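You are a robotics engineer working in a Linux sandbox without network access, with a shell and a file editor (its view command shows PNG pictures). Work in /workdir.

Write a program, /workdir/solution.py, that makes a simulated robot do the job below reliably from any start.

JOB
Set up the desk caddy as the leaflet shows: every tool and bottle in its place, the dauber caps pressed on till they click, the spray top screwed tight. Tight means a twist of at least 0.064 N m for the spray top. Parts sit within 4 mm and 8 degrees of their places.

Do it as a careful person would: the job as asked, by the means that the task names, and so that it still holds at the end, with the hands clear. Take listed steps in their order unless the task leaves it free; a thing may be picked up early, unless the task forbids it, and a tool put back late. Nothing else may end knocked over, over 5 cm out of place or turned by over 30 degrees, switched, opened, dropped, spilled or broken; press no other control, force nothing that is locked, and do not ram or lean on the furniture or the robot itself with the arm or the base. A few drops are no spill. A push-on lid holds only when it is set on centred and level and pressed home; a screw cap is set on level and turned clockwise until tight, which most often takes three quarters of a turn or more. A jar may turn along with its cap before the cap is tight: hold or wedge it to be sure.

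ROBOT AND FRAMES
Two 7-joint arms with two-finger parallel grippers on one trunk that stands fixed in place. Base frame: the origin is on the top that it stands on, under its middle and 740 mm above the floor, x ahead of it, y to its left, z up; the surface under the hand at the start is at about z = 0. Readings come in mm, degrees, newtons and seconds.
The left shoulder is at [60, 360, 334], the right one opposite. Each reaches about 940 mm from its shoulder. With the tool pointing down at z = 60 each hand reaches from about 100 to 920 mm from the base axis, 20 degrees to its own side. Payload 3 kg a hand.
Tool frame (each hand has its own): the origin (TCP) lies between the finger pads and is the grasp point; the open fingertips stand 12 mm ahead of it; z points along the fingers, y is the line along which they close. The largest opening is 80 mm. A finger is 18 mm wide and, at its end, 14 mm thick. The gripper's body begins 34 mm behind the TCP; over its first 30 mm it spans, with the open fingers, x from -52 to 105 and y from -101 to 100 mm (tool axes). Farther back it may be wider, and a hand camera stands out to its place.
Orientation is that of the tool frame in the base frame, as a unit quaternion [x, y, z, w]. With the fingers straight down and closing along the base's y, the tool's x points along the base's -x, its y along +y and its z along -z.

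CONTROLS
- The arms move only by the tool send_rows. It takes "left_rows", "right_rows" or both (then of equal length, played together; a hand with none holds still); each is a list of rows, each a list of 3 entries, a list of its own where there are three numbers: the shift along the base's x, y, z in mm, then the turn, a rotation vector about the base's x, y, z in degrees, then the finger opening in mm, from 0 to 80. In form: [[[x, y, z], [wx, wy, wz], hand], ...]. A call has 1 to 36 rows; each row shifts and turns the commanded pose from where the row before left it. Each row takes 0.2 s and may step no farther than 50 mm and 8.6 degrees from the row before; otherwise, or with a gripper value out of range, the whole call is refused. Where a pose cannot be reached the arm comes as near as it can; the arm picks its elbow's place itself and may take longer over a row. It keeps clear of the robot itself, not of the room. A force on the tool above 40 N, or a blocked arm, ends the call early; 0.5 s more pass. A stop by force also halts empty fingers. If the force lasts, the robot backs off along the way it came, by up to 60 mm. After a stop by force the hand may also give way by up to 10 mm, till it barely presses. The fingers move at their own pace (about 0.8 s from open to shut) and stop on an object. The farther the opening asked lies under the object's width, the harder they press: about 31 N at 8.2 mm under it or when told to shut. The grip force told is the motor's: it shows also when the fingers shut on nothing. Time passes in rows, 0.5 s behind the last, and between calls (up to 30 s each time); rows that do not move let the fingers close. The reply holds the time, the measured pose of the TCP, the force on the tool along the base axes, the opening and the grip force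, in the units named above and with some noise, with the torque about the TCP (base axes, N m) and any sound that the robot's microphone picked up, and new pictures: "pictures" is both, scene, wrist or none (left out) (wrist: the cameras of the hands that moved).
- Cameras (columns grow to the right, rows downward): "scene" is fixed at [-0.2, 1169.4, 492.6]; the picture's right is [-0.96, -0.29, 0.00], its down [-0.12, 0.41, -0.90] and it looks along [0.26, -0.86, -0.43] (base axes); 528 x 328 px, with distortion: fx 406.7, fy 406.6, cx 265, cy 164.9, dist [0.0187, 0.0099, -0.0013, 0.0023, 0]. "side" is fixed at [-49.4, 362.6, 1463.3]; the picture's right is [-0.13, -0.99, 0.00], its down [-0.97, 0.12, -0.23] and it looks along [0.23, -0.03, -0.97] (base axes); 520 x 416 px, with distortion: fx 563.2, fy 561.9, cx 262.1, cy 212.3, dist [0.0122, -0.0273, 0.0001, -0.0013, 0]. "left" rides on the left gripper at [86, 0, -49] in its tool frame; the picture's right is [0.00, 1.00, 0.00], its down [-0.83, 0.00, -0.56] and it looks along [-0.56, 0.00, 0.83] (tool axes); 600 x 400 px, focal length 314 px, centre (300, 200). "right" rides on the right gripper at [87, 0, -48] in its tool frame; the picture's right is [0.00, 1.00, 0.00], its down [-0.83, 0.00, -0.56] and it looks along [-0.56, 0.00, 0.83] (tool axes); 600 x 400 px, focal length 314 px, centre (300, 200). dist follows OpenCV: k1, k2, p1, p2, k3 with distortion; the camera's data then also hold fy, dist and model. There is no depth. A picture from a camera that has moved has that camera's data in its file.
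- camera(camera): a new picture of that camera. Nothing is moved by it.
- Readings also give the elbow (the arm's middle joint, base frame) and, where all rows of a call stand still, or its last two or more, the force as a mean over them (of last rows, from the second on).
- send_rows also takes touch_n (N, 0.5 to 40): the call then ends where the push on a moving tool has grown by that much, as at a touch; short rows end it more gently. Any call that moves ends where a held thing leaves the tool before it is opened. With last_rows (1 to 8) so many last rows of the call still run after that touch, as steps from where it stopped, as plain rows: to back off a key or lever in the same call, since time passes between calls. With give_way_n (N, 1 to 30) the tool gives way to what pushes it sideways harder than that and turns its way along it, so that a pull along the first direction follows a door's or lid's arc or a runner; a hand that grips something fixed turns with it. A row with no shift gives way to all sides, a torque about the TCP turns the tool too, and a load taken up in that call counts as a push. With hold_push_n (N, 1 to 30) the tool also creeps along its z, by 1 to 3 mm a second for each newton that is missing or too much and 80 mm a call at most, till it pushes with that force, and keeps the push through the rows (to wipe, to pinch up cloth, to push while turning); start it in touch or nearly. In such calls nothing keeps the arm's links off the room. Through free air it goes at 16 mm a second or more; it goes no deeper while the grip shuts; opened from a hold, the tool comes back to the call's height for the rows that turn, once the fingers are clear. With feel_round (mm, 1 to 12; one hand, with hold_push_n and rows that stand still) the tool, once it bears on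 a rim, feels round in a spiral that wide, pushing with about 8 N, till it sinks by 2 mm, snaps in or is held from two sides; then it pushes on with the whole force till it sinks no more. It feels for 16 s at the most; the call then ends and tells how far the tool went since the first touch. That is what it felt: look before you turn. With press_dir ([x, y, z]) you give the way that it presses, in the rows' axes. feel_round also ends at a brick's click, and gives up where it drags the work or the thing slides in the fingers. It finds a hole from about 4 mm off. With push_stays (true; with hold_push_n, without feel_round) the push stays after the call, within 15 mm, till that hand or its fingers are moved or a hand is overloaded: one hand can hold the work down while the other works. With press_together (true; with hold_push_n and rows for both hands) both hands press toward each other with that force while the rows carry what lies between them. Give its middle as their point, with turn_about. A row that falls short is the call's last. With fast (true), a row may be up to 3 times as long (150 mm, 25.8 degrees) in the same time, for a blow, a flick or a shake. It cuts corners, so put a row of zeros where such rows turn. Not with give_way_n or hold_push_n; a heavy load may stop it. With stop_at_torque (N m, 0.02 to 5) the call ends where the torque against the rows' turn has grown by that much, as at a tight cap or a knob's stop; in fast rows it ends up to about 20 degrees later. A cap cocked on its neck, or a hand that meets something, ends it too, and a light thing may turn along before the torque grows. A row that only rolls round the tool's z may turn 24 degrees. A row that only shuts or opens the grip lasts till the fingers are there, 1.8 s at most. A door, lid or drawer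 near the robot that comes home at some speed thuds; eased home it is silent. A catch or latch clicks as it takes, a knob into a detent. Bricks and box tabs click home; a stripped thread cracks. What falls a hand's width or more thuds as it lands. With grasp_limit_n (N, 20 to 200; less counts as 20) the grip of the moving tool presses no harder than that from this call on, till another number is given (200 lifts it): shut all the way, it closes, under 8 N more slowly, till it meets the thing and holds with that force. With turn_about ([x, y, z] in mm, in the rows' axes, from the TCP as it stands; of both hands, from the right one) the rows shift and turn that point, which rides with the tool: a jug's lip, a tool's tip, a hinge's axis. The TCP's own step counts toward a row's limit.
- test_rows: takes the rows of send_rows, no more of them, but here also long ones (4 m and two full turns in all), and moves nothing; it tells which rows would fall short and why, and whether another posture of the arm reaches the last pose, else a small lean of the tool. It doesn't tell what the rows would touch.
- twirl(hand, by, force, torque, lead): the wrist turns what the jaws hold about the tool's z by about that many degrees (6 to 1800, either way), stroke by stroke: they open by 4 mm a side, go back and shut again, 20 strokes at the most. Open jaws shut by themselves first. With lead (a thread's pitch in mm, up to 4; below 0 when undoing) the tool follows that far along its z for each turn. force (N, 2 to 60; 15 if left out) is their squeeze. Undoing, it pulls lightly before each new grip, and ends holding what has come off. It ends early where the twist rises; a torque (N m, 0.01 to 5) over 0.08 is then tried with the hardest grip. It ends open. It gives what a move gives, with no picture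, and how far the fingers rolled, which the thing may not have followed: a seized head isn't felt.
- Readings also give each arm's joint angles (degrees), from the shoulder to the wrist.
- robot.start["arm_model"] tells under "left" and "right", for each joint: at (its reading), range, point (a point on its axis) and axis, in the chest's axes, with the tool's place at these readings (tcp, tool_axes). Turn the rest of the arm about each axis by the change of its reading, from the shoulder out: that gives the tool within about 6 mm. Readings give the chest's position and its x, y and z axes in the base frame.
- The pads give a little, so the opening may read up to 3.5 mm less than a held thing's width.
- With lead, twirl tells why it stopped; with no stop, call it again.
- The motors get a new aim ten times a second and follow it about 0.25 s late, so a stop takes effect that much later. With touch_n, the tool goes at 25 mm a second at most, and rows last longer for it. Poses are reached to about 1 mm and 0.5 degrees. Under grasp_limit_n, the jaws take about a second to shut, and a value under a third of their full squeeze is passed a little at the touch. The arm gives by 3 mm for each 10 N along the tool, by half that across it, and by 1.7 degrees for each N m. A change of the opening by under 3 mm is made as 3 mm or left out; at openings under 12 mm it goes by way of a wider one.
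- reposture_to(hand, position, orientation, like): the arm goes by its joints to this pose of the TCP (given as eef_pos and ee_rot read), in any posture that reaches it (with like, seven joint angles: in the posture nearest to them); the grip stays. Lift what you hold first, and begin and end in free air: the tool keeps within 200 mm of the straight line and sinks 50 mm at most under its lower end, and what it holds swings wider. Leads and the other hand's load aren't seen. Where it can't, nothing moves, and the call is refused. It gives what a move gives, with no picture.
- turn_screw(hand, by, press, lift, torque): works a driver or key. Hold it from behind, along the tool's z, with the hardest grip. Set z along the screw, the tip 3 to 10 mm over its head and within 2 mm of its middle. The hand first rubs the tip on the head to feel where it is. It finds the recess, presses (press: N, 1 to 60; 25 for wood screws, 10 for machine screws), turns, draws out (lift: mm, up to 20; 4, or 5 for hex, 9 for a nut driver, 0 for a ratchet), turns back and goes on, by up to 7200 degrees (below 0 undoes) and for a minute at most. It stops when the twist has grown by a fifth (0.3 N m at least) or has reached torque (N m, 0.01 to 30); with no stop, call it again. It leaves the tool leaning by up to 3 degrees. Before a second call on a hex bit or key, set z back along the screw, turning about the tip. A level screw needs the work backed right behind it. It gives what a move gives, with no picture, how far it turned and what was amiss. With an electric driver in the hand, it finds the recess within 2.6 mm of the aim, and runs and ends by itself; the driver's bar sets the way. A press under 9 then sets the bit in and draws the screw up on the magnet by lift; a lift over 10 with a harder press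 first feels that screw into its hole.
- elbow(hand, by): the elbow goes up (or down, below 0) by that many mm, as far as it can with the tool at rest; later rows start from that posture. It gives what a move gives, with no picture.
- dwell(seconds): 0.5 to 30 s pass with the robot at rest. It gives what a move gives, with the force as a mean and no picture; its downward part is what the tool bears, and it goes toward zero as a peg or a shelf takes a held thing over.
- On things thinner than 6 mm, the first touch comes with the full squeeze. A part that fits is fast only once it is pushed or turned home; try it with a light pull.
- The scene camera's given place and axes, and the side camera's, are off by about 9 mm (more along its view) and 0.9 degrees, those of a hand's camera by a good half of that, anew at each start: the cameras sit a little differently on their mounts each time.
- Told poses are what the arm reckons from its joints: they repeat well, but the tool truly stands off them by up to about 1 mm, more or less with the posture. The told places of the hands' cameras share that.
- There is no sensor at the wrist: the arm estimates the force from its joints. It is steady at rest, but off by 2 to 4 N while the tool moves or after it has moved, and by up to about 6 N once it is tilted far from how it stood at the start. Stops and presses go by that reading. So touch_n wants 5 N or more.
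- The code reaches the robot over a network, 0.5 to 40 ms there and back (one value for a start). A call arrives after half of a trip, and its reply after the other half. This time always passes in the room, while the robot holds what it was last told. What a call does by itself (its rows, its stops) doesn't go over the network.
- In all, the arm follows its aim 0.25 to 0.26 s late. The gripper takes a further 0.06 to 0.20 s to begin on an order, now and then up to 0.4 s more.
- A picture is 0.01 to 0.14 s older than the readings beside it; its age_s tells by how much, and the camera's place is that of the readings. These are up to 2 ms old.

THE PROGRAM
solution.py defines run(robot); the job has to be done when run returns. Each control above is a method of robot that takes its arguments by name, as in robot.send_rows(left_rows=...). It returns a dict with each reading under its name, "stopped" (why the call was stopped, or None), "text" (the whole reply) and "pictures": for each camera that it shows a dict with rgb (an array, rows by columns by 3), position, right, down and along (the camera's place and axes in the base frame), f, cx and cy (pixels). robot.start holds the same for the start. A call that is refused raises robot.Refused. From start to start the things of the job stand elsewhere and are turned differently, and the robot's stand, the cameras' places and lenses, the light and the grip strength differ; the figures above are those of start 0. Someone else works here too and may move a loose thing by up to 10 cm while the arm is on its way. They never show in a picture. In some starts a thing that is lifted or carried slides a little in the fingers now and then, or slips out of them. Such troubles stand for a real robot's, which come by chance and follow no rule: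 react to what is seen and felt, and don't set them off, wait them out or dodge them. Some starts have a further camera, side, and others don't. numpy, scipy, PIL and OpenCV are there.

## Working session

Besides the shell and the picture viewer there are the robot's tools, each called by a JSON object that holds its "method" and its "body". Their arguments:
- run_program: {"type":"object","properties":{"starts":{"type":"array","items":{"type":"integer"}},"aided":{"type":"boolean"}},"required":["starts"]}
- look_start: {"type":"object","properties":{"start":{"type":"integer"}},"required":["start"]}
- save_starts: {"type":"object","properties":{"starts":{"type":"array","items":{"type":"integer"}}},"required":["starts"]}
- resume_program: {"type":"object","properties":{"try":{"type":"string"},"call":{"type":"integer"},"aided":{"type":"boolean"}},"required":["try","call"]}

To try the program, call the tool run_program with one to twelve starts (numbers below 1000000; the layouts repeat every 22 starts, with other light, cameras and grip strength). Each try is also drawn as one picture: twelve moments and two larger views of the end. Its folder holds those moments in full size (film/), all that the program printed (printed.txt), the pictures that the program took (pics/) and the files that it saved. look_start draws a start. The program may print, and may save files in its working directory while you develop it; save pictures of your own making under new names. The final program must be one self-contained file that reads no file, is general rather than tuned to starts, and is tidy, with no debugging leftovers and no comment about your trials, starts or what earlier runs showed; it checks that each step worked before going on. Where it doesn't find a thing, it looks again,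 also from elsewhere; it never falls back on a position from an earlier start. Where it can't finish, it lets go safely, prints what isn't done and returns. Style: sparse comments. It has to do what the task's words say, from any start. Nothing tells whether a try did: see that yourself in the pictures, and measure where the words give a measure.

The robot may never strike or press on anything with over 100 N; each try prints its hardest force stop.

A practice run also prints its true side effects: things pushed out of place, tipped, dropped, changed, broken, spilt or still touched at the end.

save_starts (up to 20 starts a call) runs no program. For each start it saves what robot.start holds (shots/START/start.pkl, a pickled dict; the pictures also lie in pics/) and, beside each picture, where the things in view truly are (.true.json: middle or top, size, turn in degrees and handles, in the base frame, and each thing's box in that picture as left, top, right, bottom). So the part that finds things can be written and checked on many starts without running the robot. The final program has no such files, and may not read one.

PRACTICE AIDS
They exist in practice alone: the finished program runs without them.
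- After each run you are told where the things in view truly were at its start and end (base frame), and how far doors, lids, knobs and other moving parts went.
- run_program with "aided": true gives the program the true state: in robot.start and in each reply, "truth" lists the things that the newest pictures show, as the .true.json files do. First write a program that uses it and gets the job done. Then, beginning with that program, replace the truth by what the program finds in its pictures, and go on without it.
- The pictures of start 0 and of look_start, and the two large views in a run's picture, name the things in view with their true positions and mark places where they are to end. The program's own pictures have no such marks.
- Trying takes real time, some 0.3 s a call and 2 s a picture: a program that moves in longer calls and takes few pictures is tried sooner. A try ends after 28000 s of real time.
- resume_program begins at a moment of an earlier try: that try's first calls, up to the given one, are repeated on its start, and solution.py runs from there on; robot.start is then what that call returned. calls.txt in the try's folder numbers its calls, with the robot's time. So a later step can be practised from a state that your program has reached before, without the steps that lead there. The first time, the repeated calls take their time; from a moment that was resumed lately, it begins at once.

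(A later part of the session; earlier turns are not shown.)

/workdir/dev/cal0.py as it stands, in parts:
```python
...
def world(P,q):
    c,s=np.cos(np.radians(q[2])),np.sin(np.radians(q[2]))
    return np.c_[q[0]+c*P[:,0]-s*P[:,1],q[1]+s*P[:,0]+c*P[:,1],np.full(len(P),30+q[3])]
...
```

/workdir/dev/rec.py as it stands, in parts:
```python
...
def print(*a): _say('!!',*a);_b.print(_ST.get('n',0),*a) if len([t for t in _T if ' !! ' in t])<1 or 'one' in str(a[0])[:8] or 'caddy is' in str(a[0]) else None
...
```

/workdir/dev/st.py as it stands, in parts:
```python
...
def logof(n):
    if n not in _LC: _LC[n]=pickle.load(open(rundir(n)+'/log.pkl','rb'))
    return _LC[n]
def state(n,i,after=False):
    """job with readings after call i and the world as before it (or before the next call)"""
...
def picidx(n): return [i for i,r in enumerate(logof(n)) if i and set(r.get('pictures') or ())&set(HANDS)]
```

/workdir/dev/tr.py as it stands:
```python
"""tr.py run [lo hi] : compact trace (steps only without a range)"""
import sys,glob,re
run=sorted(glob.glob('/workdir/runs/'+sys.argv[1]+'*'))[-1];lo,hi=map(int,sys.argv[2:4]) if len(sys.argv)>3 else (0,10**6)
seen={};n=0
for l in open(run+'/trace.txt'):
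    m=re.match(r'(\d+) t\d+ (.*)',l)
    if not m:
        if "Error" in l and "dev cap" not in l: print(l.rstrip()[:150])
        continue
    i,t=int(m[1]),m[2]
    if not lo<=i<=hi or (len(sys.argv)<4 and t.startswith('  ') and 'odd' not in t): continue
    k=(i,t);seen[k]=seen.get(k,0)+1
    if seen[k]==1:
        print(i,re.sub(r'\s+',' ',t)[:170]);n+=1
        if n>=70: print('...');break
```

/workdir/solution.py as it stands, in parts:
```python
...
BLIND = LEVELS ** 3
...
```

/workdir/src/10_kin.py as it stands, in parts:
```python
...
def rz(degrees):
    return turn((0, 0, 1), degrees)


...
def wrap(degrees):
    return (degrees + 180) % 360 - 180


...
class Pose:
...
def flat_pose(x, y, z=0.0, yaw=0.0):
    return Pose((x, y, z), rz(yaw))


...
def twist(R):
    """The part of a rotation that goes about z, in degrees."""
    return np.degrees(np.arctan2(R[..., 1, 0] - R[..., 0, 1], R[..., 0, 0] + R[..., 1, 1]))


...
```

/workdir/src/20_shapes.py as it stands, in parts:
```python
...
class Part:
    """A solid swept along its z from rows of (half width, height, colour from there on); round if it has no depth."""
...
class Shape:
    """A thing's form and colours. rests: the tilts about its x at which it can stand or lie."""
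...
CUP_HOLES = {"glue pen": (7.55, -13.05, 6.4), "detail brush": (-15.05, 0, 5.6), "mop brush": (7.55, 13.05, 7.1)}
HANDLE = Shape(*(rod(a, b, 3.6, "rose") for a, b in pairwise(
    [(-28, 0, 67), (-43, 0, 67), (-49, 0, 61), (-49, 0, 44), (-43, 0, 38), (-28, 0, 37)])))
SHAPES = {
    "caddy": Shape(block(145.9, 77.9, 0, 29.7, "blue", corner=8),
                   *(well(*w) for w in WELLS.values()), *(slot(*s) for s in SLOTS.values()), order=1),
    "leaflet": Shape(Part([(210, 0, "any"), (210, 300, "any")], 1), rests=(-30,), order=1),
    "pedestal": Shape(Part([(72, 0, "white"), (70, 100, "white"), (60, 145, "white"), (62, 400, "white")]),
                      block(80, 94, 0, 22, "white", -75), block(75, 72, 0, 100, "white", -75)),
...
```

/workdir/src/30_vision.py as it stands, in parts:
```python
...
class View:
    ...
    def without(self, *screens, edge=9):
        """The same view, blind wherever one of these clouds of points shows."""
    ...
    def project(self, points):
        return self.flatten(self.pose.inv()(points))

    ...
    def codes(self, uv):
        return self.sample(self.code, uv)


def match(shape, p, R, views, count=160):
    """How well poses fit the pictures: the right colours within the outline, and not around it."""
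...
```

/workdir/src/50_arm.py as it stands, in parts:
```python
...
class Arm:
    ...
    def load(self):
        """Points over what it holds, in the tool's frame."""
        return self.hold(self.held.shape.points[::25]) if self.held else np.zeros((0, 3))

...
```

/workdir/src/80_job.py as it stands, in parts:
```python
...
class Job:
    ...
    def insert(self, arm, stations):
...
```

```bash
cd /workdir && export OMP_NUM_THREADS=1 && cat > dev/t_cup2.py <<'EOF'
import sys; sys.path.insert(0,'/workdir/dev')
from st import *
BORES = Shape(*(Part([(r, 69, "bore"), (r, 70, "bore")], at=Pose((x, y, 0))) for x, y, r in CUP_HOLES.values()))
for n in sys.argv[1:]:
    L=logof(n);cnt=0
    T=None
    for i in picidx(n):
        if i<40: continue
        tr=[t for t in L[i].get('truth',[]) if 'cup' in t.get('name','')]
        j=state(n,i,True);c=j.world['cup']
        if c.pose is None or any(a.held is c for a in j.arms) or not tr: continue
        v=j.view;uv,d=v.project(c.centre)
        if d>400 or d<0 or not (30<uv[0]<570 and 30<uv[1]<330): continue
        if cnt==0 and n==sys.argv[1]: print(tr[0])
        cnt+=1
        if cnt%4: continue
        pose=c.pose;yaws=np.arange(0,360,3.0);P=np.tile(pose.p,(len(yaws),1));R=rz(yaws)
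        vs=[v.without(pose(SHAPES["cup"].parts[0].corners.reshape(-1, 3)), edge=1)]
        h=match(HANDLE,P,R,vs);b=match(BORES,P,R,[v]);s=h+b
        print(n[-3:],i,'d%.0f'%d,'true',tr[0].get('turn'),'model %.0f'%twist(pose.R),'| h %.0f %.2f'%(wrap(yaws[h.argmax()]),h.max()),'| b %.0f %.2f %.2f'%(wrap(yaws[b.argmax()]),b.max(),b.min()),'| s %.0f'%wrap(yaws[s.argmax()]))
EOF
python dev/t_cup2.py 031_start227 031_start222 2>&1 | head -50; python dev/tr.py 031_start229 560 780 | grep -v "^[0-9]* *travel" | head -50
```

```text
{'name': 'spotted cup', 'centre': [485.0, 165.0, 39.0], 'size': [83.0, 57.0, 78.0], 'yaw': -105.0, 'tilt': 0, 'foot_top_z': [0.0, 78.0]}
227 456 d138 true None model -104 | h -105 0.78 | b 93 0.51 0.01 | s -105
227 476 d136 true None model -104 | h -105 0.72 | b 102 0.51 0.02 | s -105
227 576 d296 true None model -104 | h -141 0.07 | b 69 0.39 -0.08 | s 69
227 594 d347 true None model -96 | h 72 0.16 | b 54 0.39 -0.11 | s 87
222 416 d124 true None model -90 | h -36 0.16 | b -6 0.48 0.11 | s -36
222 461 d340 true None model -89 | h -93 0.58 | b -45 0.48 0.07 | s -93
222 549 d340 true None model -89 | h -93 0.60 | b -30 0.47 0.00 | s -93
222 631 d294 true None model -89 | h -87 0.35 | b 75 0.53 -0.15 | s -30
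222 688 d394 true None model -89 | h -90 0.40 | b -168 0.35 -0.11 | s -36
222 724 d395 true None model -89 | h -87 0.46 | b 132 0.32 -0.09 | s -90
569  hold [0.1 0.7 1.6] [-0. 0.5 0.1] like 0.85 wit2 w 17.4 
573  feel False left [ 0.2 0.4 -0.1] F[-3. 1. 3.]
577 insert creaser right s100 b-15 y-90 c0.0
586 refused reposture_to it found no way there; nothing moved
589 refused reposture_to it found no way there; nothing moved
593 refused reposture_to it found no way there; nothing moved
594  test row 6, 7, 8, 9, 10, 11, 12, 13, 14, 15, 16, 17 (row 6: the arm would meet the 
595  test row 6, 7, 8, 9, 10, 11, 12, 13, 14, 15, 16, 17 (row 6: the arm would meet the 
596  test row 6, 7, 8, 9, 10, 11, 12, 13, 14, 15, 16, 17 (row 6: the arm would meet the 
599 refused reposture_to it found no way there; nothing moved
600  test row 6, 7, 8, 9, 10, 11, 12, 13, 14, 15, 16, 17 (row 6: the arm would meet the 
601  test row 6, 7, 8, 9, 10, 11, 12, 13, 14, 15, 16, 17 (row 6: the arm would meet the 
602  test row 6, 7, 8, 9, 10, 11, 12, 13, 14, 15, 16, 17 (row 6: the arm would meet the 
605 refused reposture_to it found no way there; nothing moved
606  test row 6, 7, 8, 9, 10, 11, 12, 13, 14, 15, 16, 17 (row 6: the arm would meet the 
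607  test row 6, 7, 8, 9, 10, 11, 12, 13, 14, 15, 16, 17 (row 6: the arm would meet the 
608  test row 6, 7, 8, 9, 10, 11, 12, 13, 14, 15, 16, 17 (row 6: the arm would meet the 
611 refused reposture_to it found no way there; nothing moved
614 refused reposture_to it found no way there; nothing moved
615  test row 8, 9, 10, 11, 12, 13, 14, 15, 16, 17 (row 8: the arm would meet the other 
618 refused reposture_to it found no way there; nothing moved
619  test row 8, 9, 10, 11, 12, 13, 14, 15, 16, 17 (row 8: the arm would meet the other 
620  test row 8, 9, 10, 11, 12, 13, 14, 15, 16, 17 (row 8: the arm would meet the other 
623 refused reposture_to it found no way there; nothing moved
626 refused reposture_to it found no way there; nothing moved
627  test row 10, 11, 12, 13, 14, 15, 16, 17 (row 10: the arm would meet the other arm; 
630 refused reposture_to it found no way there; nothing moved
633 refused reposture_to it found no way there; nothing moved
636 refused reposture_to it found no way there; nothing moved
637  test row 9, 10, 11, 12, 13, 14, 15, 16, 17 (row 9: the arm would meet the other arm
640 refused reposture_to it found no way there; nothing moved
641  test row 9, 10, 11, 12, 13, 14, 15, 16, 17 (row 9: the arm would meet the other arm
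642  test row 8, 9, 10, 11, 12, 13, 14, 15, 16, 17 (row 8: the arm would meet the other 
645 refused reposture_to it found no way there; nothing moved
646  test row 9, 10, 11, 12, 13, 14, 15, 16, 17 (row 9: the arm would meet the other arm
647  test row 9, 10, 11, 12, 13, 14, 15, 16, 17 (row 9: the arm would meet the other arm
650 refused reposture_to it found no way there; nothing moved
651  hold [0. 0. 0.] [0. 0. 0.] like 0.92 own w 17.5 
651  sight caddy [ 0.4 -0.1 0. ] 0.1 0.91
651  aim [ 1.5 1.4 -48.6] [-0.2 -0.1 0.4] True
652  feel True left [-0.1 1.1 24.9] F[-1. 2. -0.]
653  push [284.8 285.5 105.1] Fz0 Tz-0.03 stopped in row 10 (right hand): it sank and bears again, or is held from two sides; the commanded pose is now the measured one
654  feel True left [0.1 0. 4.6] F[-1. 1. -0.]
656 take ruler left s62 b-75 y90 c17.9 at [368.4 593.1 15.5] y163.0 t90
668  sight ruler [0.1 1. 0. ] 0.1 0.81
669  feel False left [ 0.8 -0.6 0.8] F[-0. -1. 0.]
671  hold [0. 0. 0.] [0. 0. 0.] like 0.75 own w 21.2 
671 hand_over ruler left s62 b-75 y90 -> s120 b0 y-90
686  hold [-5.7 0.1 2.8] [-0. -2. -0.1] like 0.31 wit2 w 21.2 SLID
690  feel False left [ 0.3 -0.6 0.6] F[-3. -2. 4.]
```

```bash
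cd /workdir && export OMP_NUM_THREADS=1 && cat > dev/t_cup2.py <<'EOF'
import sys; sys.path.insert(0,'/workdir/dev')
from st import *
n=sys.argv[1];L=logof(n)
for i in picidx(n):
    if not int(sys.argv[2])<=i<=int(sys.argv[3]): continue
    j=state(n,i);c=j.world['cup'];v=j.view
    if c.pose is None: continue
    pose=flat_pose(*c.pose.p,float(sys.argv[4]));yaws=np.arange(0,360,3.0);P=np.tile(pose.p,(len(yaws),1));R=pose.R@rz(yaws)
    vs=[v.without(pose(SHAPES["cup"].parts[0].corners.reshape(-1, 3)), edge=1)]
    h=match(HANDLE,P,R,vs);sh=(vs[0].codes(vs[0].project(pose(HANDLE.skin[0]))[0])!=BLIND).mean()
    print(i,'model %.0f'%twist(c.pose.R),'h %.0f %.2f h0 %.2f shown %.2f'%(wrap(yaws[h.argmax()]),h.max(),h[0],sh))
EOF
python dev/t_cup2.py 031_start227 436 480 -105 2>&1 | head -30;  python dev/tr.py 031_start229 690 780 | grep -v "^[0-9]* *travel" | grep -v "test row\|refused" | head -30
```

```text
438 model -105 h 0 0.00 h0 0.00 shown 0.00
441 model -105 h -75 0.23 h0 0.07 shown 0.05
446 model -176 h 0 0.67 h0 0.67 shown 0.91
451 model -105 h -78 0.25 h0 0.05 shown 0.04
456 model 176 h 3 0.76 h0 0.70 shown 0.91
461 model -104 h -75 0.30 h0 0.07 shown 0.05
466 model -174 h 3 0.67 h0 0.62 shown 0.91
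471 model -104 h -69 0.27 h0 0.07 shown 0.05
476 model -176 h 3 0.70 h0 0.65 shown 0.91
690  feel False left [ 0.3 -0.6 0.6] F[-3. -2. 4.]
694 insert ruler right s121 b0 y-90 c0.5
717  hold [-2.3 1.2 -3.1] [0.2 0.9 0.2] like 0.43 wit2 w 21.7 
717  sight caddy [-1.3 -0.9 0. ] -0.7 0.80
717  aim [ -2.7 0.1 -47.3] [-0.3 0.8 -0.3] False
718  feel True left [-0.2 0.2 23.4] F[-0. 0. 1.]
719  push [248.7 282.9 129.7] Fz-0 Tz-0.06 stopped in row 10 (right hand): it sank and bears again, or is held from two sides; the commanded pose is now the measured one
720  feel True left [0. 0.5 7. ] F[-1. 1. 1.]
722 inspect 
749 !! cup: no hand gets at it
749 inspect 
758 !! cup: no hand gets at it
758 inspect 
773 !! Not done: cup, glue pen, detail brush, mop brush
```

```bash
cd /workdir && export OMP_NUM_THREADS=1 && cat dev/scr.py; python dev/scr.py 031 2>&1 | cut -c1-400 | head -40
```

```text
"""scr.py prefix: screw traces, one line a stroke"""
import sys,glob,re
import numpy as np
for run in sorted(glob.glob('/workdir/runs/'+sys.argv[1]+'*')):
    on=False;cur=[];last=None;out=[]
    for l in open(run+'/trace.txt'):
        m=re.match(r'(\d+) t\d+ (.*)',l)
        if not m: continue
        t=m[2]
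        if t.startswith('screw'): on=True;continue
        if on and t.strip().startswith('push'):
            k=re.search(r'\[\s*(\S+)\s+(\S+)\s+(\S+)\s*\] Fz(\S+) Tz(\S+)',t)
            if last and int(m[1])>last+1 and cur: out.append(cur);cur=[]
            cur.append((float(k[3].strip(']')),float(k[4]),float(k[5])));last=int(m[1])
        elif on and not t.strip().startswith(('test','odd')):
            on=False
            if cur: out.append(cur)
            print(run[-3:],t.strip()[:30],' | '.join('z%.1f-%.1f F%.0f T%.2f±%.2f'%(c[0][0],c[-1][0],np.mean([x[1] for x in c]),np.mean([x[2] for x in c[1:]] or [0]),np.std([x[2] for x in c[1:]] or [0])) for c in out));out=[];cur=[];last=None
221 !! spray top: the right hand f z97.0-95.4 F18 T0.14±0.08 | z92.7-91.7 F17 T0.09±0.03 | z90.8-89.9 F17 T0.15±0.06 | z90.4-89.9 F18 T0.09±0.04 | z89.0-87.8 F17 T0.13±0.05 | z87.8-85.6 F17 T0.17±0.09 | z87.0-84.5 F17 T0.31±0.07 | z86.8-84.4 F17 T0.24±0.07 | z85.8-84.5 F18 T0.25±0.07 | z86.3-84.6 F17 T0.24±0.06
222 screw True z96.8-94.9 F17 T0.07±0.03 | z94.2-92.9 F17 T0.03±0.04 | z92.4-90.8 F18 T0.07±0.04 | z94.3-92.2 F17 T0.02±0.06 | z90.3-89.0 F17 T0.04±0.07 | z89.8-88.4 F17 T0.07±0.08 | z88.1-87.3 F17 T0.13±0.06 | z87.1-87.1 F18 T0.18±0.05
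226 screw True z97.3-94.9 F18 T0.01±0.11 | z93.7-92.2 F17 T0.04±0.08 | z92.0-90.9 F16 T-0.02±0.09 | z91.0-89.8 F17 T-0.03±0.04 | z88.6-87.9 F17 T-0.05±0.10 | z89.0-88.2 F17 T0.10±0.08 | z87.5-87.6 F17 T0.17±0.11
227 screw True z97.0-96.0 F17 T0.08±0.04 | z95.1-94.0 F18 T0.10±0.07 | z93.6-92.6 F18 T0.08±0.06 | z93.8-92.4 F18 T0.05±0.05 | z93.4-92.4 F18 T0.10±0.04 | z92.2-90.8 F18 T0.02±0.10 | z91.0-90.2 F17 T0.10±0.08 | z89.1-88.7 F19 T0.19±0.08
229 screw True z99.5-98.5 F17 T-0.03±0.05 | z96.3-94.9 F18 T0.02±0.06 | z96.0-94.2 F17 T-0.01±0.03 | z93.6-92.3 F17 T0.01±0.04 | z93.6-92.0 F17 T-0.03±0.07 | z91.9-90.5 F18 T-0.07±0.03 | z91.2-89.6 F18 T0.02±0.05 | z90.2-89.4 F17 T0.10±0.06 | z90.1-89.4 F18 T0.05±0.06 | z90.4-89.3 F17 T0.05±0.04 | z90.4-87.4 F17 T0.03±0.06 | z89.5-89.5 F17 T0.05±0.05 | z89.2-87.4 F21 T0.10±0.05 | z89.3-89.2 F21 T0
230 screw True z92.8-92.5 F18 T0.04±0.07 | z89.3-88.3 F17 T0.01±0.03 | z89.0-88.2 F18 T0.02±0.03 | z88.4-87.6 F18 T0.02±0.07 | z86.4-85.7 F17 T-0.00±0.09 | z85.6-84.7 F17 T0.00±0.04 | z84.1-83.3 F18 T-0.00±0.03 | z84.6-83.8 F18 T0.00±0.04 | z84.4-83.8 F17 T0.05±0.05 | z84.0-83.8 F18 T0.18±0.11
231 screw True z97.0-95.7 F17 T0.03±0.03 | z95.4-93.9 F17 T0.02±0.08 | z95.3-94.2 F18 T-0.00±0.06 | z94.0-92.8 F18 T-0.03±0.07 | z93.2-92.1 F18 T-0.01±0.05 | z92.0-90.9 F18 T-0.00±0.04 | z91.0-90.9 F18 T0.10±0.07 | z89.7-89.3 F23 T0.04±0.03 | z89.8-89.3 F21 T0.09±0.05 | z89.5-89.1 F22 T0.05±0.05 | z89.6-89.3 F21 T0.07±0.06 | z89.8-89.4 F25 T0.09±0.05 | z89.2-89.1 F29 T0.07±0.04 | z89.3-89.0 F28 T0
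```

```bash
cd /workdir && export OMP_NUM_THREADS=1 && python dev/tr.py 031_start221 340 372 | cut -c1-200 | head -24; python - <<'EOF'
import sys; sys.path.insert(0,'/workdir/dev')
from st import *
L=logof('031_start221')
for i in range(372,492):
    r=L[i]
    if r['call'][0]=='send_rows' and 'hold_push_n' not in r['call'][1] and len(r['call'][1].get('right_rows',[]))>4: print(i,r['right_eef_pos'],r['right_joint angles'],[ (k,v) for k,v in r.items() if 'reach' in k or 'short' in k])
print(L[491]['text'][-500:])
EOF
```

```text
340  travel right [420. 45. 63.] c1.3 q[19, 46, 40, 104, -46, 77, -188]
341  hold [ 0.8 -0. -0. ] [-0. -0.1 0. ] like 0.48 own w 21.9 
342  feel True left [-0.1 0. 6. ] F[-2. -1. -0.]
344  find spray top [420.8 62.4 15. ] y-5.2 t105 0.41
344  find spray top [420. 47.9 0. ] y0.0 t0 0.53
344  find spray top None 0.00
344 take spray top right s18 b0 y0 c2.5 at [420. 47.9 0. ] y0.0 t0
346  travel right [420. 48. 54.] c0.2 q[3, 39, 43, 124, -47, 35, -175]
347  sight spray top [-0.4 0.6 0. ] -0.0 0.79
348  feel False left [ 0.3 -0.1 0.1] F[-0. -0. -1.]
350  hold [-0.2 -0.2 0.1] [-0. 0. 0.] like 0.81 own w 22.2 
350 insert spray top right s17 b-0 y-105 c1.2
352  travel right [264. 295. 127.] c1.5 q[34, 51, 48, 92, -44, 57, -172]
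353  hold [ 0.2 -0.1 0.1] [-0. 0. 0.] like 0.79 own w 22.2 
353  sight caddy [1.4 0.1 0. ] -0.2 0.92
353  aim [ 1.5 -1.2 -29.6] [-0. 0. -0.] True
354  feel True left [0.3 0.1 4.5] F[-1. -0. 1.]
354 screw 
363  push [265.5 295.7 97. ] Fz19 Tz0.21 
364  push [265.4 295.8 96.9] Fz20 Tz0.12 
365  push [265.6 295.3 96.7] Fz16 Tz0.06 
366  push [265.5 295.6 96.5] Fz16 Tz0.13 
367  push [265.1 295.7 96.1] Fz17 Tz0.09 
368  push [265.6 295.9 96. ] Fz19 Tz0.21 
374 [265.2, 292.5, 92.6] [35.3, 53.4, 45.9, 92.4, -45.9, 54.3, -171.1] []
387 [265.2, 290.9, 90.8] [35.0, 53.5, 46.0, 92.8, -46.0, 54.1, -171.6] []
400 [267.2, 291.3, 90.9] [34.9, 53.5, 45.9, 92.8, -46.3, 53.7, -171.5] []
413 [267.5, 291.0, 88.3] [34.9, 53.9, 45.9, 92.4, -45.9, 54.1, -171.6] []
426 [267.2, 290.6, 87.9] [34.8, 53.6, 45.8, 93.1, -46.6, 53.2, -170.9] []
439 [267.5, 290.5, 86.0] [34.8, 53.8, 45.7, 92.9, -46.6, 53.2, -171.0] []
452 [267.2, 290.9, 85.9] [35.1, 53.7, 45.5, 93.0, -47.0, 53.1, -170.8] []
465 [267.4, 290.4, 85.8] [35.1, 53.7, 45.5, 93.1, -47.0, 53.2, -170.4] []
478 [267.7, 290.6, 86.0] [34.9, 53.7, 45.6, 93.1, -47.0, 52.9, -170.7] []
491 [267.2, 289.3, 83.5] [35.0, 53.6, 45.3, 93.5, -47.4, 52.6, -170.6] []

left_elbow: [100.1, 322.0, 655.9]
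right_eef_pos: [267.2, 289.3, 83.5]
right_ee_rot: [0.712, 0.702, 0.011, 0.004]
right_contact_force: [-1.1, -1.0, 0.3]
right_wrist_torque: [0.12, -0.15, 0.14]
right_width: 28.9
right_finger_force: 0.1
right_joint angles: [35.0, 53.6, 45.3, 93.5, -47.4, 52.6, -170.6]
right_elbow: [263.1, -146.2, 475.1]
right joints allow a turn about the tool's z of: [330.0, -40.0]
chest position: [-0.1, -0.0, 334.1]
chest axes: [[1.0, 0.0, 0.0], [0.0, 1.0, 0.0], [0.0, 0.0, 1.0]]
```

```bash
cd /workdir && export OMP_NUM_THREADS=1 && python - <<'EOF'
import sys; sys.path.insert(0,'/workdir/dev')
from st import *
L=logof('031_start221')
for i in [354,362,363,*range(370,378),*range(486,492)]:
    r=L[i]
    if r['call'][0]!='send_rows': continue
    rows=r['call'][1]['right_rows']
    print(i,'t%.1f'%r['clock'],len(rows),np.sum([x[0] for x in rows],0).round(1),rows[-1][2],r['call'][1].get('hold_push_n'),'->',r['right_eef_pos'],r['right_contact_force'],r['right_wrist_torque'],r['right_width'],(r['stopped'] or '')[:40])
print([k for k in L[370] if k not in L[374]]);print(L[370]['text'][:600])
EOF
```

```text
354 t656.0 15 [  1.5  -1.2 -34.6] 0.0 None -> [265.5, 293.9, 97.0] [-1.2, -0.4, 1.2] [0.11, -0.17, 0.26] 22.2 stopped in row 15 (right hand): the forc
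363 t657.7 5 [0 0 0] 0.0 18 -> [265.5, 295.7, 97.0] [-3.1, -6.5, 19.0] [-0.01, -0.06, 0.21] 22.2 
370 t664.3 2 [0 0 0] 0 18 -> [265.2, 295.6, 95.6] [-3.2, -3.8, 15.6] [0.07, -0.08, 0.08] 22.2 
371 t665.2 2 [0 0 0] 0 18 -> [265.0, 296.0, 95.4] [-3.5, -3.8, 18.7] [0.13, -0.08, 0.09] 22.2 
372 t666.1 2 [0.  0.  6.7] 0.0 None -> [265.3, 294.9, 95.6] [-3.1, 0.4, 6.2] [0.06, -0.21, 0.03] 22.2 
373 t667.5 1 [0 0 0] 29.2 None -> [265.2, 295.0, 95.4] [-1.7, -0.2, 0.3] [-0.04, -0.28, 0.06] 29.3 
374 t671.0 15 [ 0.3 -1.1  0.6] 29.2 None -> [265.2, 292.5, 92.6] [-1.3, -0.4, -0.3] [0.11, -0.03, 0.14] 29.3 
375 t672.0 1 [0 0 0] 0.0 None -> [265.4, 292.4, 92.5] [-0.8, -0.6, -0.3] [0.13, -0.04, 0.11] 22.2 
376 t673.5 5 [0 0 0] 0.0 18 -> [265.6, 293.5, 92.7] [-2.0, -6.8, 17.7] [-0.02, 0.1, 0.06] 22.2 
377 t674.4 2 [0 0 0] 0 18 -> [265.3, 293.8, 92.6] [-3.9, -7.2, 17.1] [0.16, -0.26, 0.13] 22.2 
486 t806.6 2 [0 0 0] 0 18 -> [265.3, 295.5, 84.6] [-5.9, -0.3, 18.1] [0.5, -0.3, 0.18] 21.9 
487 t807.5 2 [0 0 0] 0 18 -> [265.1, 295.8, 84.6] [-5.1, 3.7, 17.4] [0.15, -0.29, 0.22] 21.9 
488 t808.5 2 [0 0 0] 0 18 -> [265.8, 296.0, 84.6] [-4.7, 1.5, 16.2] [0.32, -0.41, 0.31] 21.9 
489 t809.4 2 [0.  0.  5.7] 0.0 None -> [266.1, 294.7, 84.7] [-2.5, 4.8, 7.5] [0.29, -0.17, 0.09] 21.9 
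490 t810.7 1 [0 0 0] 29.2 None -> [266.1, 294.8, 84.5] [0.0, -1.0, -1.4] [0.0, -0.09, -0.01] 28.9 
491 t814.6 16 [-0.6 -0.9  5.5] 29.2 None -> [267.2, 289.3, 83.5] [-1.1, -1.0, 0.3] [0.12, -0.15, 0.14] 28.9 
[]
clock: 664.3
left_eef_pos: [-304.1, 570.0, 380.2]
left_ee_rot: [0.966, -0.259, 0.002, 0.0]
left_contact_force: [-1.0, -0.1, 1.5]
left_wrist_torque: [-0.24, -0.1, -0.05]
left_width: 80.0
left_finger_force: 0.1
left_joint angles: [-144.6, -24.2, -4.8, 136.3, -2.1, 68.0, 1.7]
left_elbow: [100.9, 323.1, 656.1]
right_eef_pos: [265.2, 295.6, 95.6]
right_ee_rot: [0.991, -0.137, 0.0, -0.004]
right_contact_force: [-3.2, -3.8, 15.6]
right_wrist_torque: [0.07, -0.08, 0.08]
right_width: 22.2
right_finger_force: 34.3
right_joint angles: [47.3, 46.0, 29.9, 93.4, -28.6, 48.0, -75.3]
right_elbow: [218.0, -129
```

```bash
cd /workdir && export OMP_NUM_THREADS=1 && python - <<'EOF'
import sys; sys.path.insert(0,'/workdir/dev')
from st import *
for n,ii in (('031_start224',(284,285,286,287,288,289)),('031_start228',(70,71,72,73))):
  L=logof(n)
  for i in ii:
    r=L[i]
    if r['call'][0]!='send_rows': print(i,r['call'][0],r.get('text','')[-200:].replace('\n',' ')); continue
    h=[k for k in r['call'][1] if k.endswith('_rows')][0][:-5]
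    rows=r['call'][1][h+'_rows']
    print(i,'t%.1f'%r['clock'],len(rows),np.sum([x[0] for x in rows],0).round(1),'->',r[h+'_eef_pos'],r[h+'_contact_force'],(r['stopped'] or '')[:200],{k:v for k,v in r.items() if not k.startswith(('left_','right_','chest','text','pict','call','world','clock','truth','stopped')) and 'allow' not in k})
import collections
c=collections.Counter()
for run in sorted(glob.glob('/workdir/runs/031*')):
    for r in pickle.load(open(run+'/log.pkl','rb')):
        c.update(k for k in r if not k.startswith(('left_','right_','chest')))
print(c)
EOF
```

```text
284 test_rows every row is in reach
285 t477.1 18 [ 176.6 -132.1   18.8] -> [359.7, 156.9, 130.2] [-4.5, -9.4, 32.4]  {}
286 test_rows every row is in reach
287 t481.3 17 [ -1.6   0.8 -13.2] -> [357.6, 158.2, 103.3] [-0.7, -1.3, -2.1]  {}
288 test_rows every row is in reach
289 t485.9 18 [ 0.5 -0.5 13.7] -> [357.2, 159.7, 130.5] [-1.8, -0.9, 1.2] stopped in row 18 (right hand): the force on the tool passed its limit at 50 N (the readings are from after the stop); the commanded pose is now the measured one {'stops so far': '1, the hardest at 50 N'}
70 test_rows every row is in reach
71 t156.9 16 [  7.1   2.5 -11.6] -> [313.3, -51.6, 121.2] [-6.8, 2.1, 21.1]  {}
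72 test_rows every row is in reach
73 t160.3 16 [  0.2   2.3 -10.4] -> [313.7, -51.4, 117.9] [-0.2, -1.1, 0.5] stopped in row 13 (left hand): the force on the tool passed its limit at 42 N (the readings are from after the stop); the commanded pose is now the measured one {'stops so far': '1, the hardest at 42 N'}
Counter({'call': 6329, 'world': 6329, 'stopped': 6271, 'text': 6271, 'truth': 6271, 'pictures': 6271, 'clock': 4899, "right joints allow a turn about the tool's z of": 2325, "left joints allow a turn about the tool's z of": 1707, 'every row is in reach': 1086, 'stops so far': 340, 'right hand would fall short': 151, 'left hand would fall short': 135, 'refused': 70, 'the right tool went since the first touch': 33, 'the left tool went since the first touch': 28, 'heard': 25, 'stopped in row 10 (right hand)': 23, 'stopped in row 20 (right hand)': 21, 'stopped in row 3 (right hand)': 20, 'stopped in row 19 (right hand)': 18, 'stopped in row 10 (left hand)': 18, 'stopped in row 3 (left hand)': 18, 'arm_model': 12, 'clutter': 12, 'bulk': 12, 'stopped in row 15 (right hand)': 11, 'stopped in row 14 (left hand)': 11, 'stopped in row 19 (left hand)': 10, 'stopped in row 2 (left hand)': 10, 'stopped in row 16 (right hand)': 9, 'stopped in row 18 (left hand)': 8, 'stopped in row 12 (right hand)': 8, 'stopped in row 15 (left hand)': 8, 'stopped in row 13 (right hand)': 7, 'stopped in row 14 (right hand)': 7, 'stopped in row 16 (left hand)': 7, 'stopped in row 11 (right hand)': 6, 'stopped in row 17 (left hand)': 5, 'stopped in row 2 (right hand)': 5, 'stopped in row 4 (right hand)': 4, 'stopped in row 17 (right hand)': 4, 'stopped in row 13 (left hand)': 3, 'stopped in row 18 (right hand)': 3, 'stopped in row 12 (left hand)': 3, 'stopped (left hand)': 2, 'stopped in row 9 (right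 hand)': 2, 'stopped in row 20 (left hand)': 2, 'stopped in row 11 (left hand)': 2, 'stopped in row 21 (right hand)': 2, 'stopped in row 9 (left hand)': 1, 'stopped in row 22 (right hand)': 1, 'stopped in row 28 (left hand)': 1, 'stopped in row 7 (right hand)': 1, 'stopped in row 22 (left hand)': 1, 'stopped in row 7 (left hand)': 1, 'stopped in row 21 (left hand)': 1, 'stopped in row 29 (left hand)': 1, 'stopped in row 6 (right hand)': 1})
```

```bash
cd /workdir && export OMP_NUM_THREADS=1 && python dev/tr.py 031_start224 196 300 | grep -v "test row\|refused" | cut -c1-160 | head -40; cat dev/slides.py | head -30
```

```text
196  travel left [204. 755. 381.] c0.0 q[-69, -24, -1, 136, 0, 68, 0]
238 !! teal dauber: the right hand finds no way there
238 take teal dauber right s63 b-15 y0 c3.0 at [180.9 290.1 0. ] y-0.0 t0
276 !! teal dauber: the right hand finds no way there
276 take teal dauber right s63 b-30 y0 c3.7 at [180.9 290.1 0. ] y-0.0 t0
279  travel right [180. 290. 98.] c2.6 q[39, 52, 41, 93, -3, 54, -107]
280  sight teal dauber [0.3 0. 0. ] -0.0 0.60
281  feel False left [ 0.4 -0. 0.2] F[0. 0. 0.]
283  hold [-0.9 0.9 0.2] [-0.5 0.1 0.3] like 0.67 own w 33.1 
283 insert teal dauber right s63 b-30 y-180 c0.0
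285 !! teal dauber: the right hand fell short
285 insert teal dauber right s63 b-30 y-180 c0.0
287 !! teal dauber: the right hand fell short
287 insert teal dauber right s63 b-30 y-180 c0.0
289 !! teal dauber: stopped in row 18 (right hand): the force on the tool passed its limit at 50 N (the readings are from after the stop)
289 insert teal dauber right s63 b-30 y-180 c0.0
291  travel right [358. 157. 117.] c0.1 q[17, 31, 42, 129, 24, 9, -79]
292  hold [ 0.1 0.2 -0. ] [-0.1 -0. 0.1] like 0.62 own w 33.4 
292  sight caddy [-2.4 -1.4 0. ] 3.5 0.25
292  aim [ 1.1 2.2 -48. ] [-0.2 0.4 -0. ] True
293  feel True left [ 0.7 -0.9 27.1] F[ 0. -2. -1.]
294  push [359.7 159.6 90.6] Fz6 Tz-0.1 
295  feel True left [ 0.6 -0.7 26.6] F[-2. 1. -0.]
296 !! teal dauber: it won't go in
296 insert teal dauber right s63 b-30 y-180 c0.0
298  travel right [359. 158. 117.] c0.1 q[14, 32, 44, 128, 19, 12, -78]
...
"""slides.py prefix: true place of each held thing against the hold that the pick gave, in the level frame of the pick (x,y,z)"""
import sys; sys.path.insert(0,'/workdir/dev')
from st import *
import st
for run in sorted(glob.glob('/workdir/runs/'+sys.argv[1]+'*')):
    n=run.split('/')[-1];L=logof(n);rd={};first={};out=[];prev=None
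    for i,x in enumerate(L[:-1]):
        rd.update(x);w=x.get('world')
        if not w: continue
        for h in HANDS:
            nm=w['arms'][h][2]
            if not nm: first.pop(h,None);continue
            if h not in first or first[h][0]!=nm: first[h]=(nm,Pose(*w['arms'][h][3]),Pose(*w['arms'][h][4][1]),[])
            _,hold,level,seen=first[h];kind='cap' if 'cap' in nm else nm;s=SHAPES[kind];tool=tpose(rd,h)
            c=hold((s.corners.min(0)+s.corners.max(0))/2)
            for t in x.get('truth') or [] if x.get('pictures') else []:
                if NAMES.get(t['name'],t['name']) in (nm,) or (kind=='cap' and 'cap' in t['name']):
                    d=level.R.T@(tool.inv()(t['centre'])-c)
                    if kind=='cap' and norm(d)>25: continue
                    dt=t['tilt']-(tool@hold).tilt()
                    if (norm(d)>2.6 or abs(dt)>2.5) and (not seen or norm(d-seen[-1])>1.5): out.append(f'{i} {nm[:6]} {d.round(1)} t{dt:.0f}')
                    seen.append(d)
    print(n[-3:],' | '.join(out));st._LC.clear()
```

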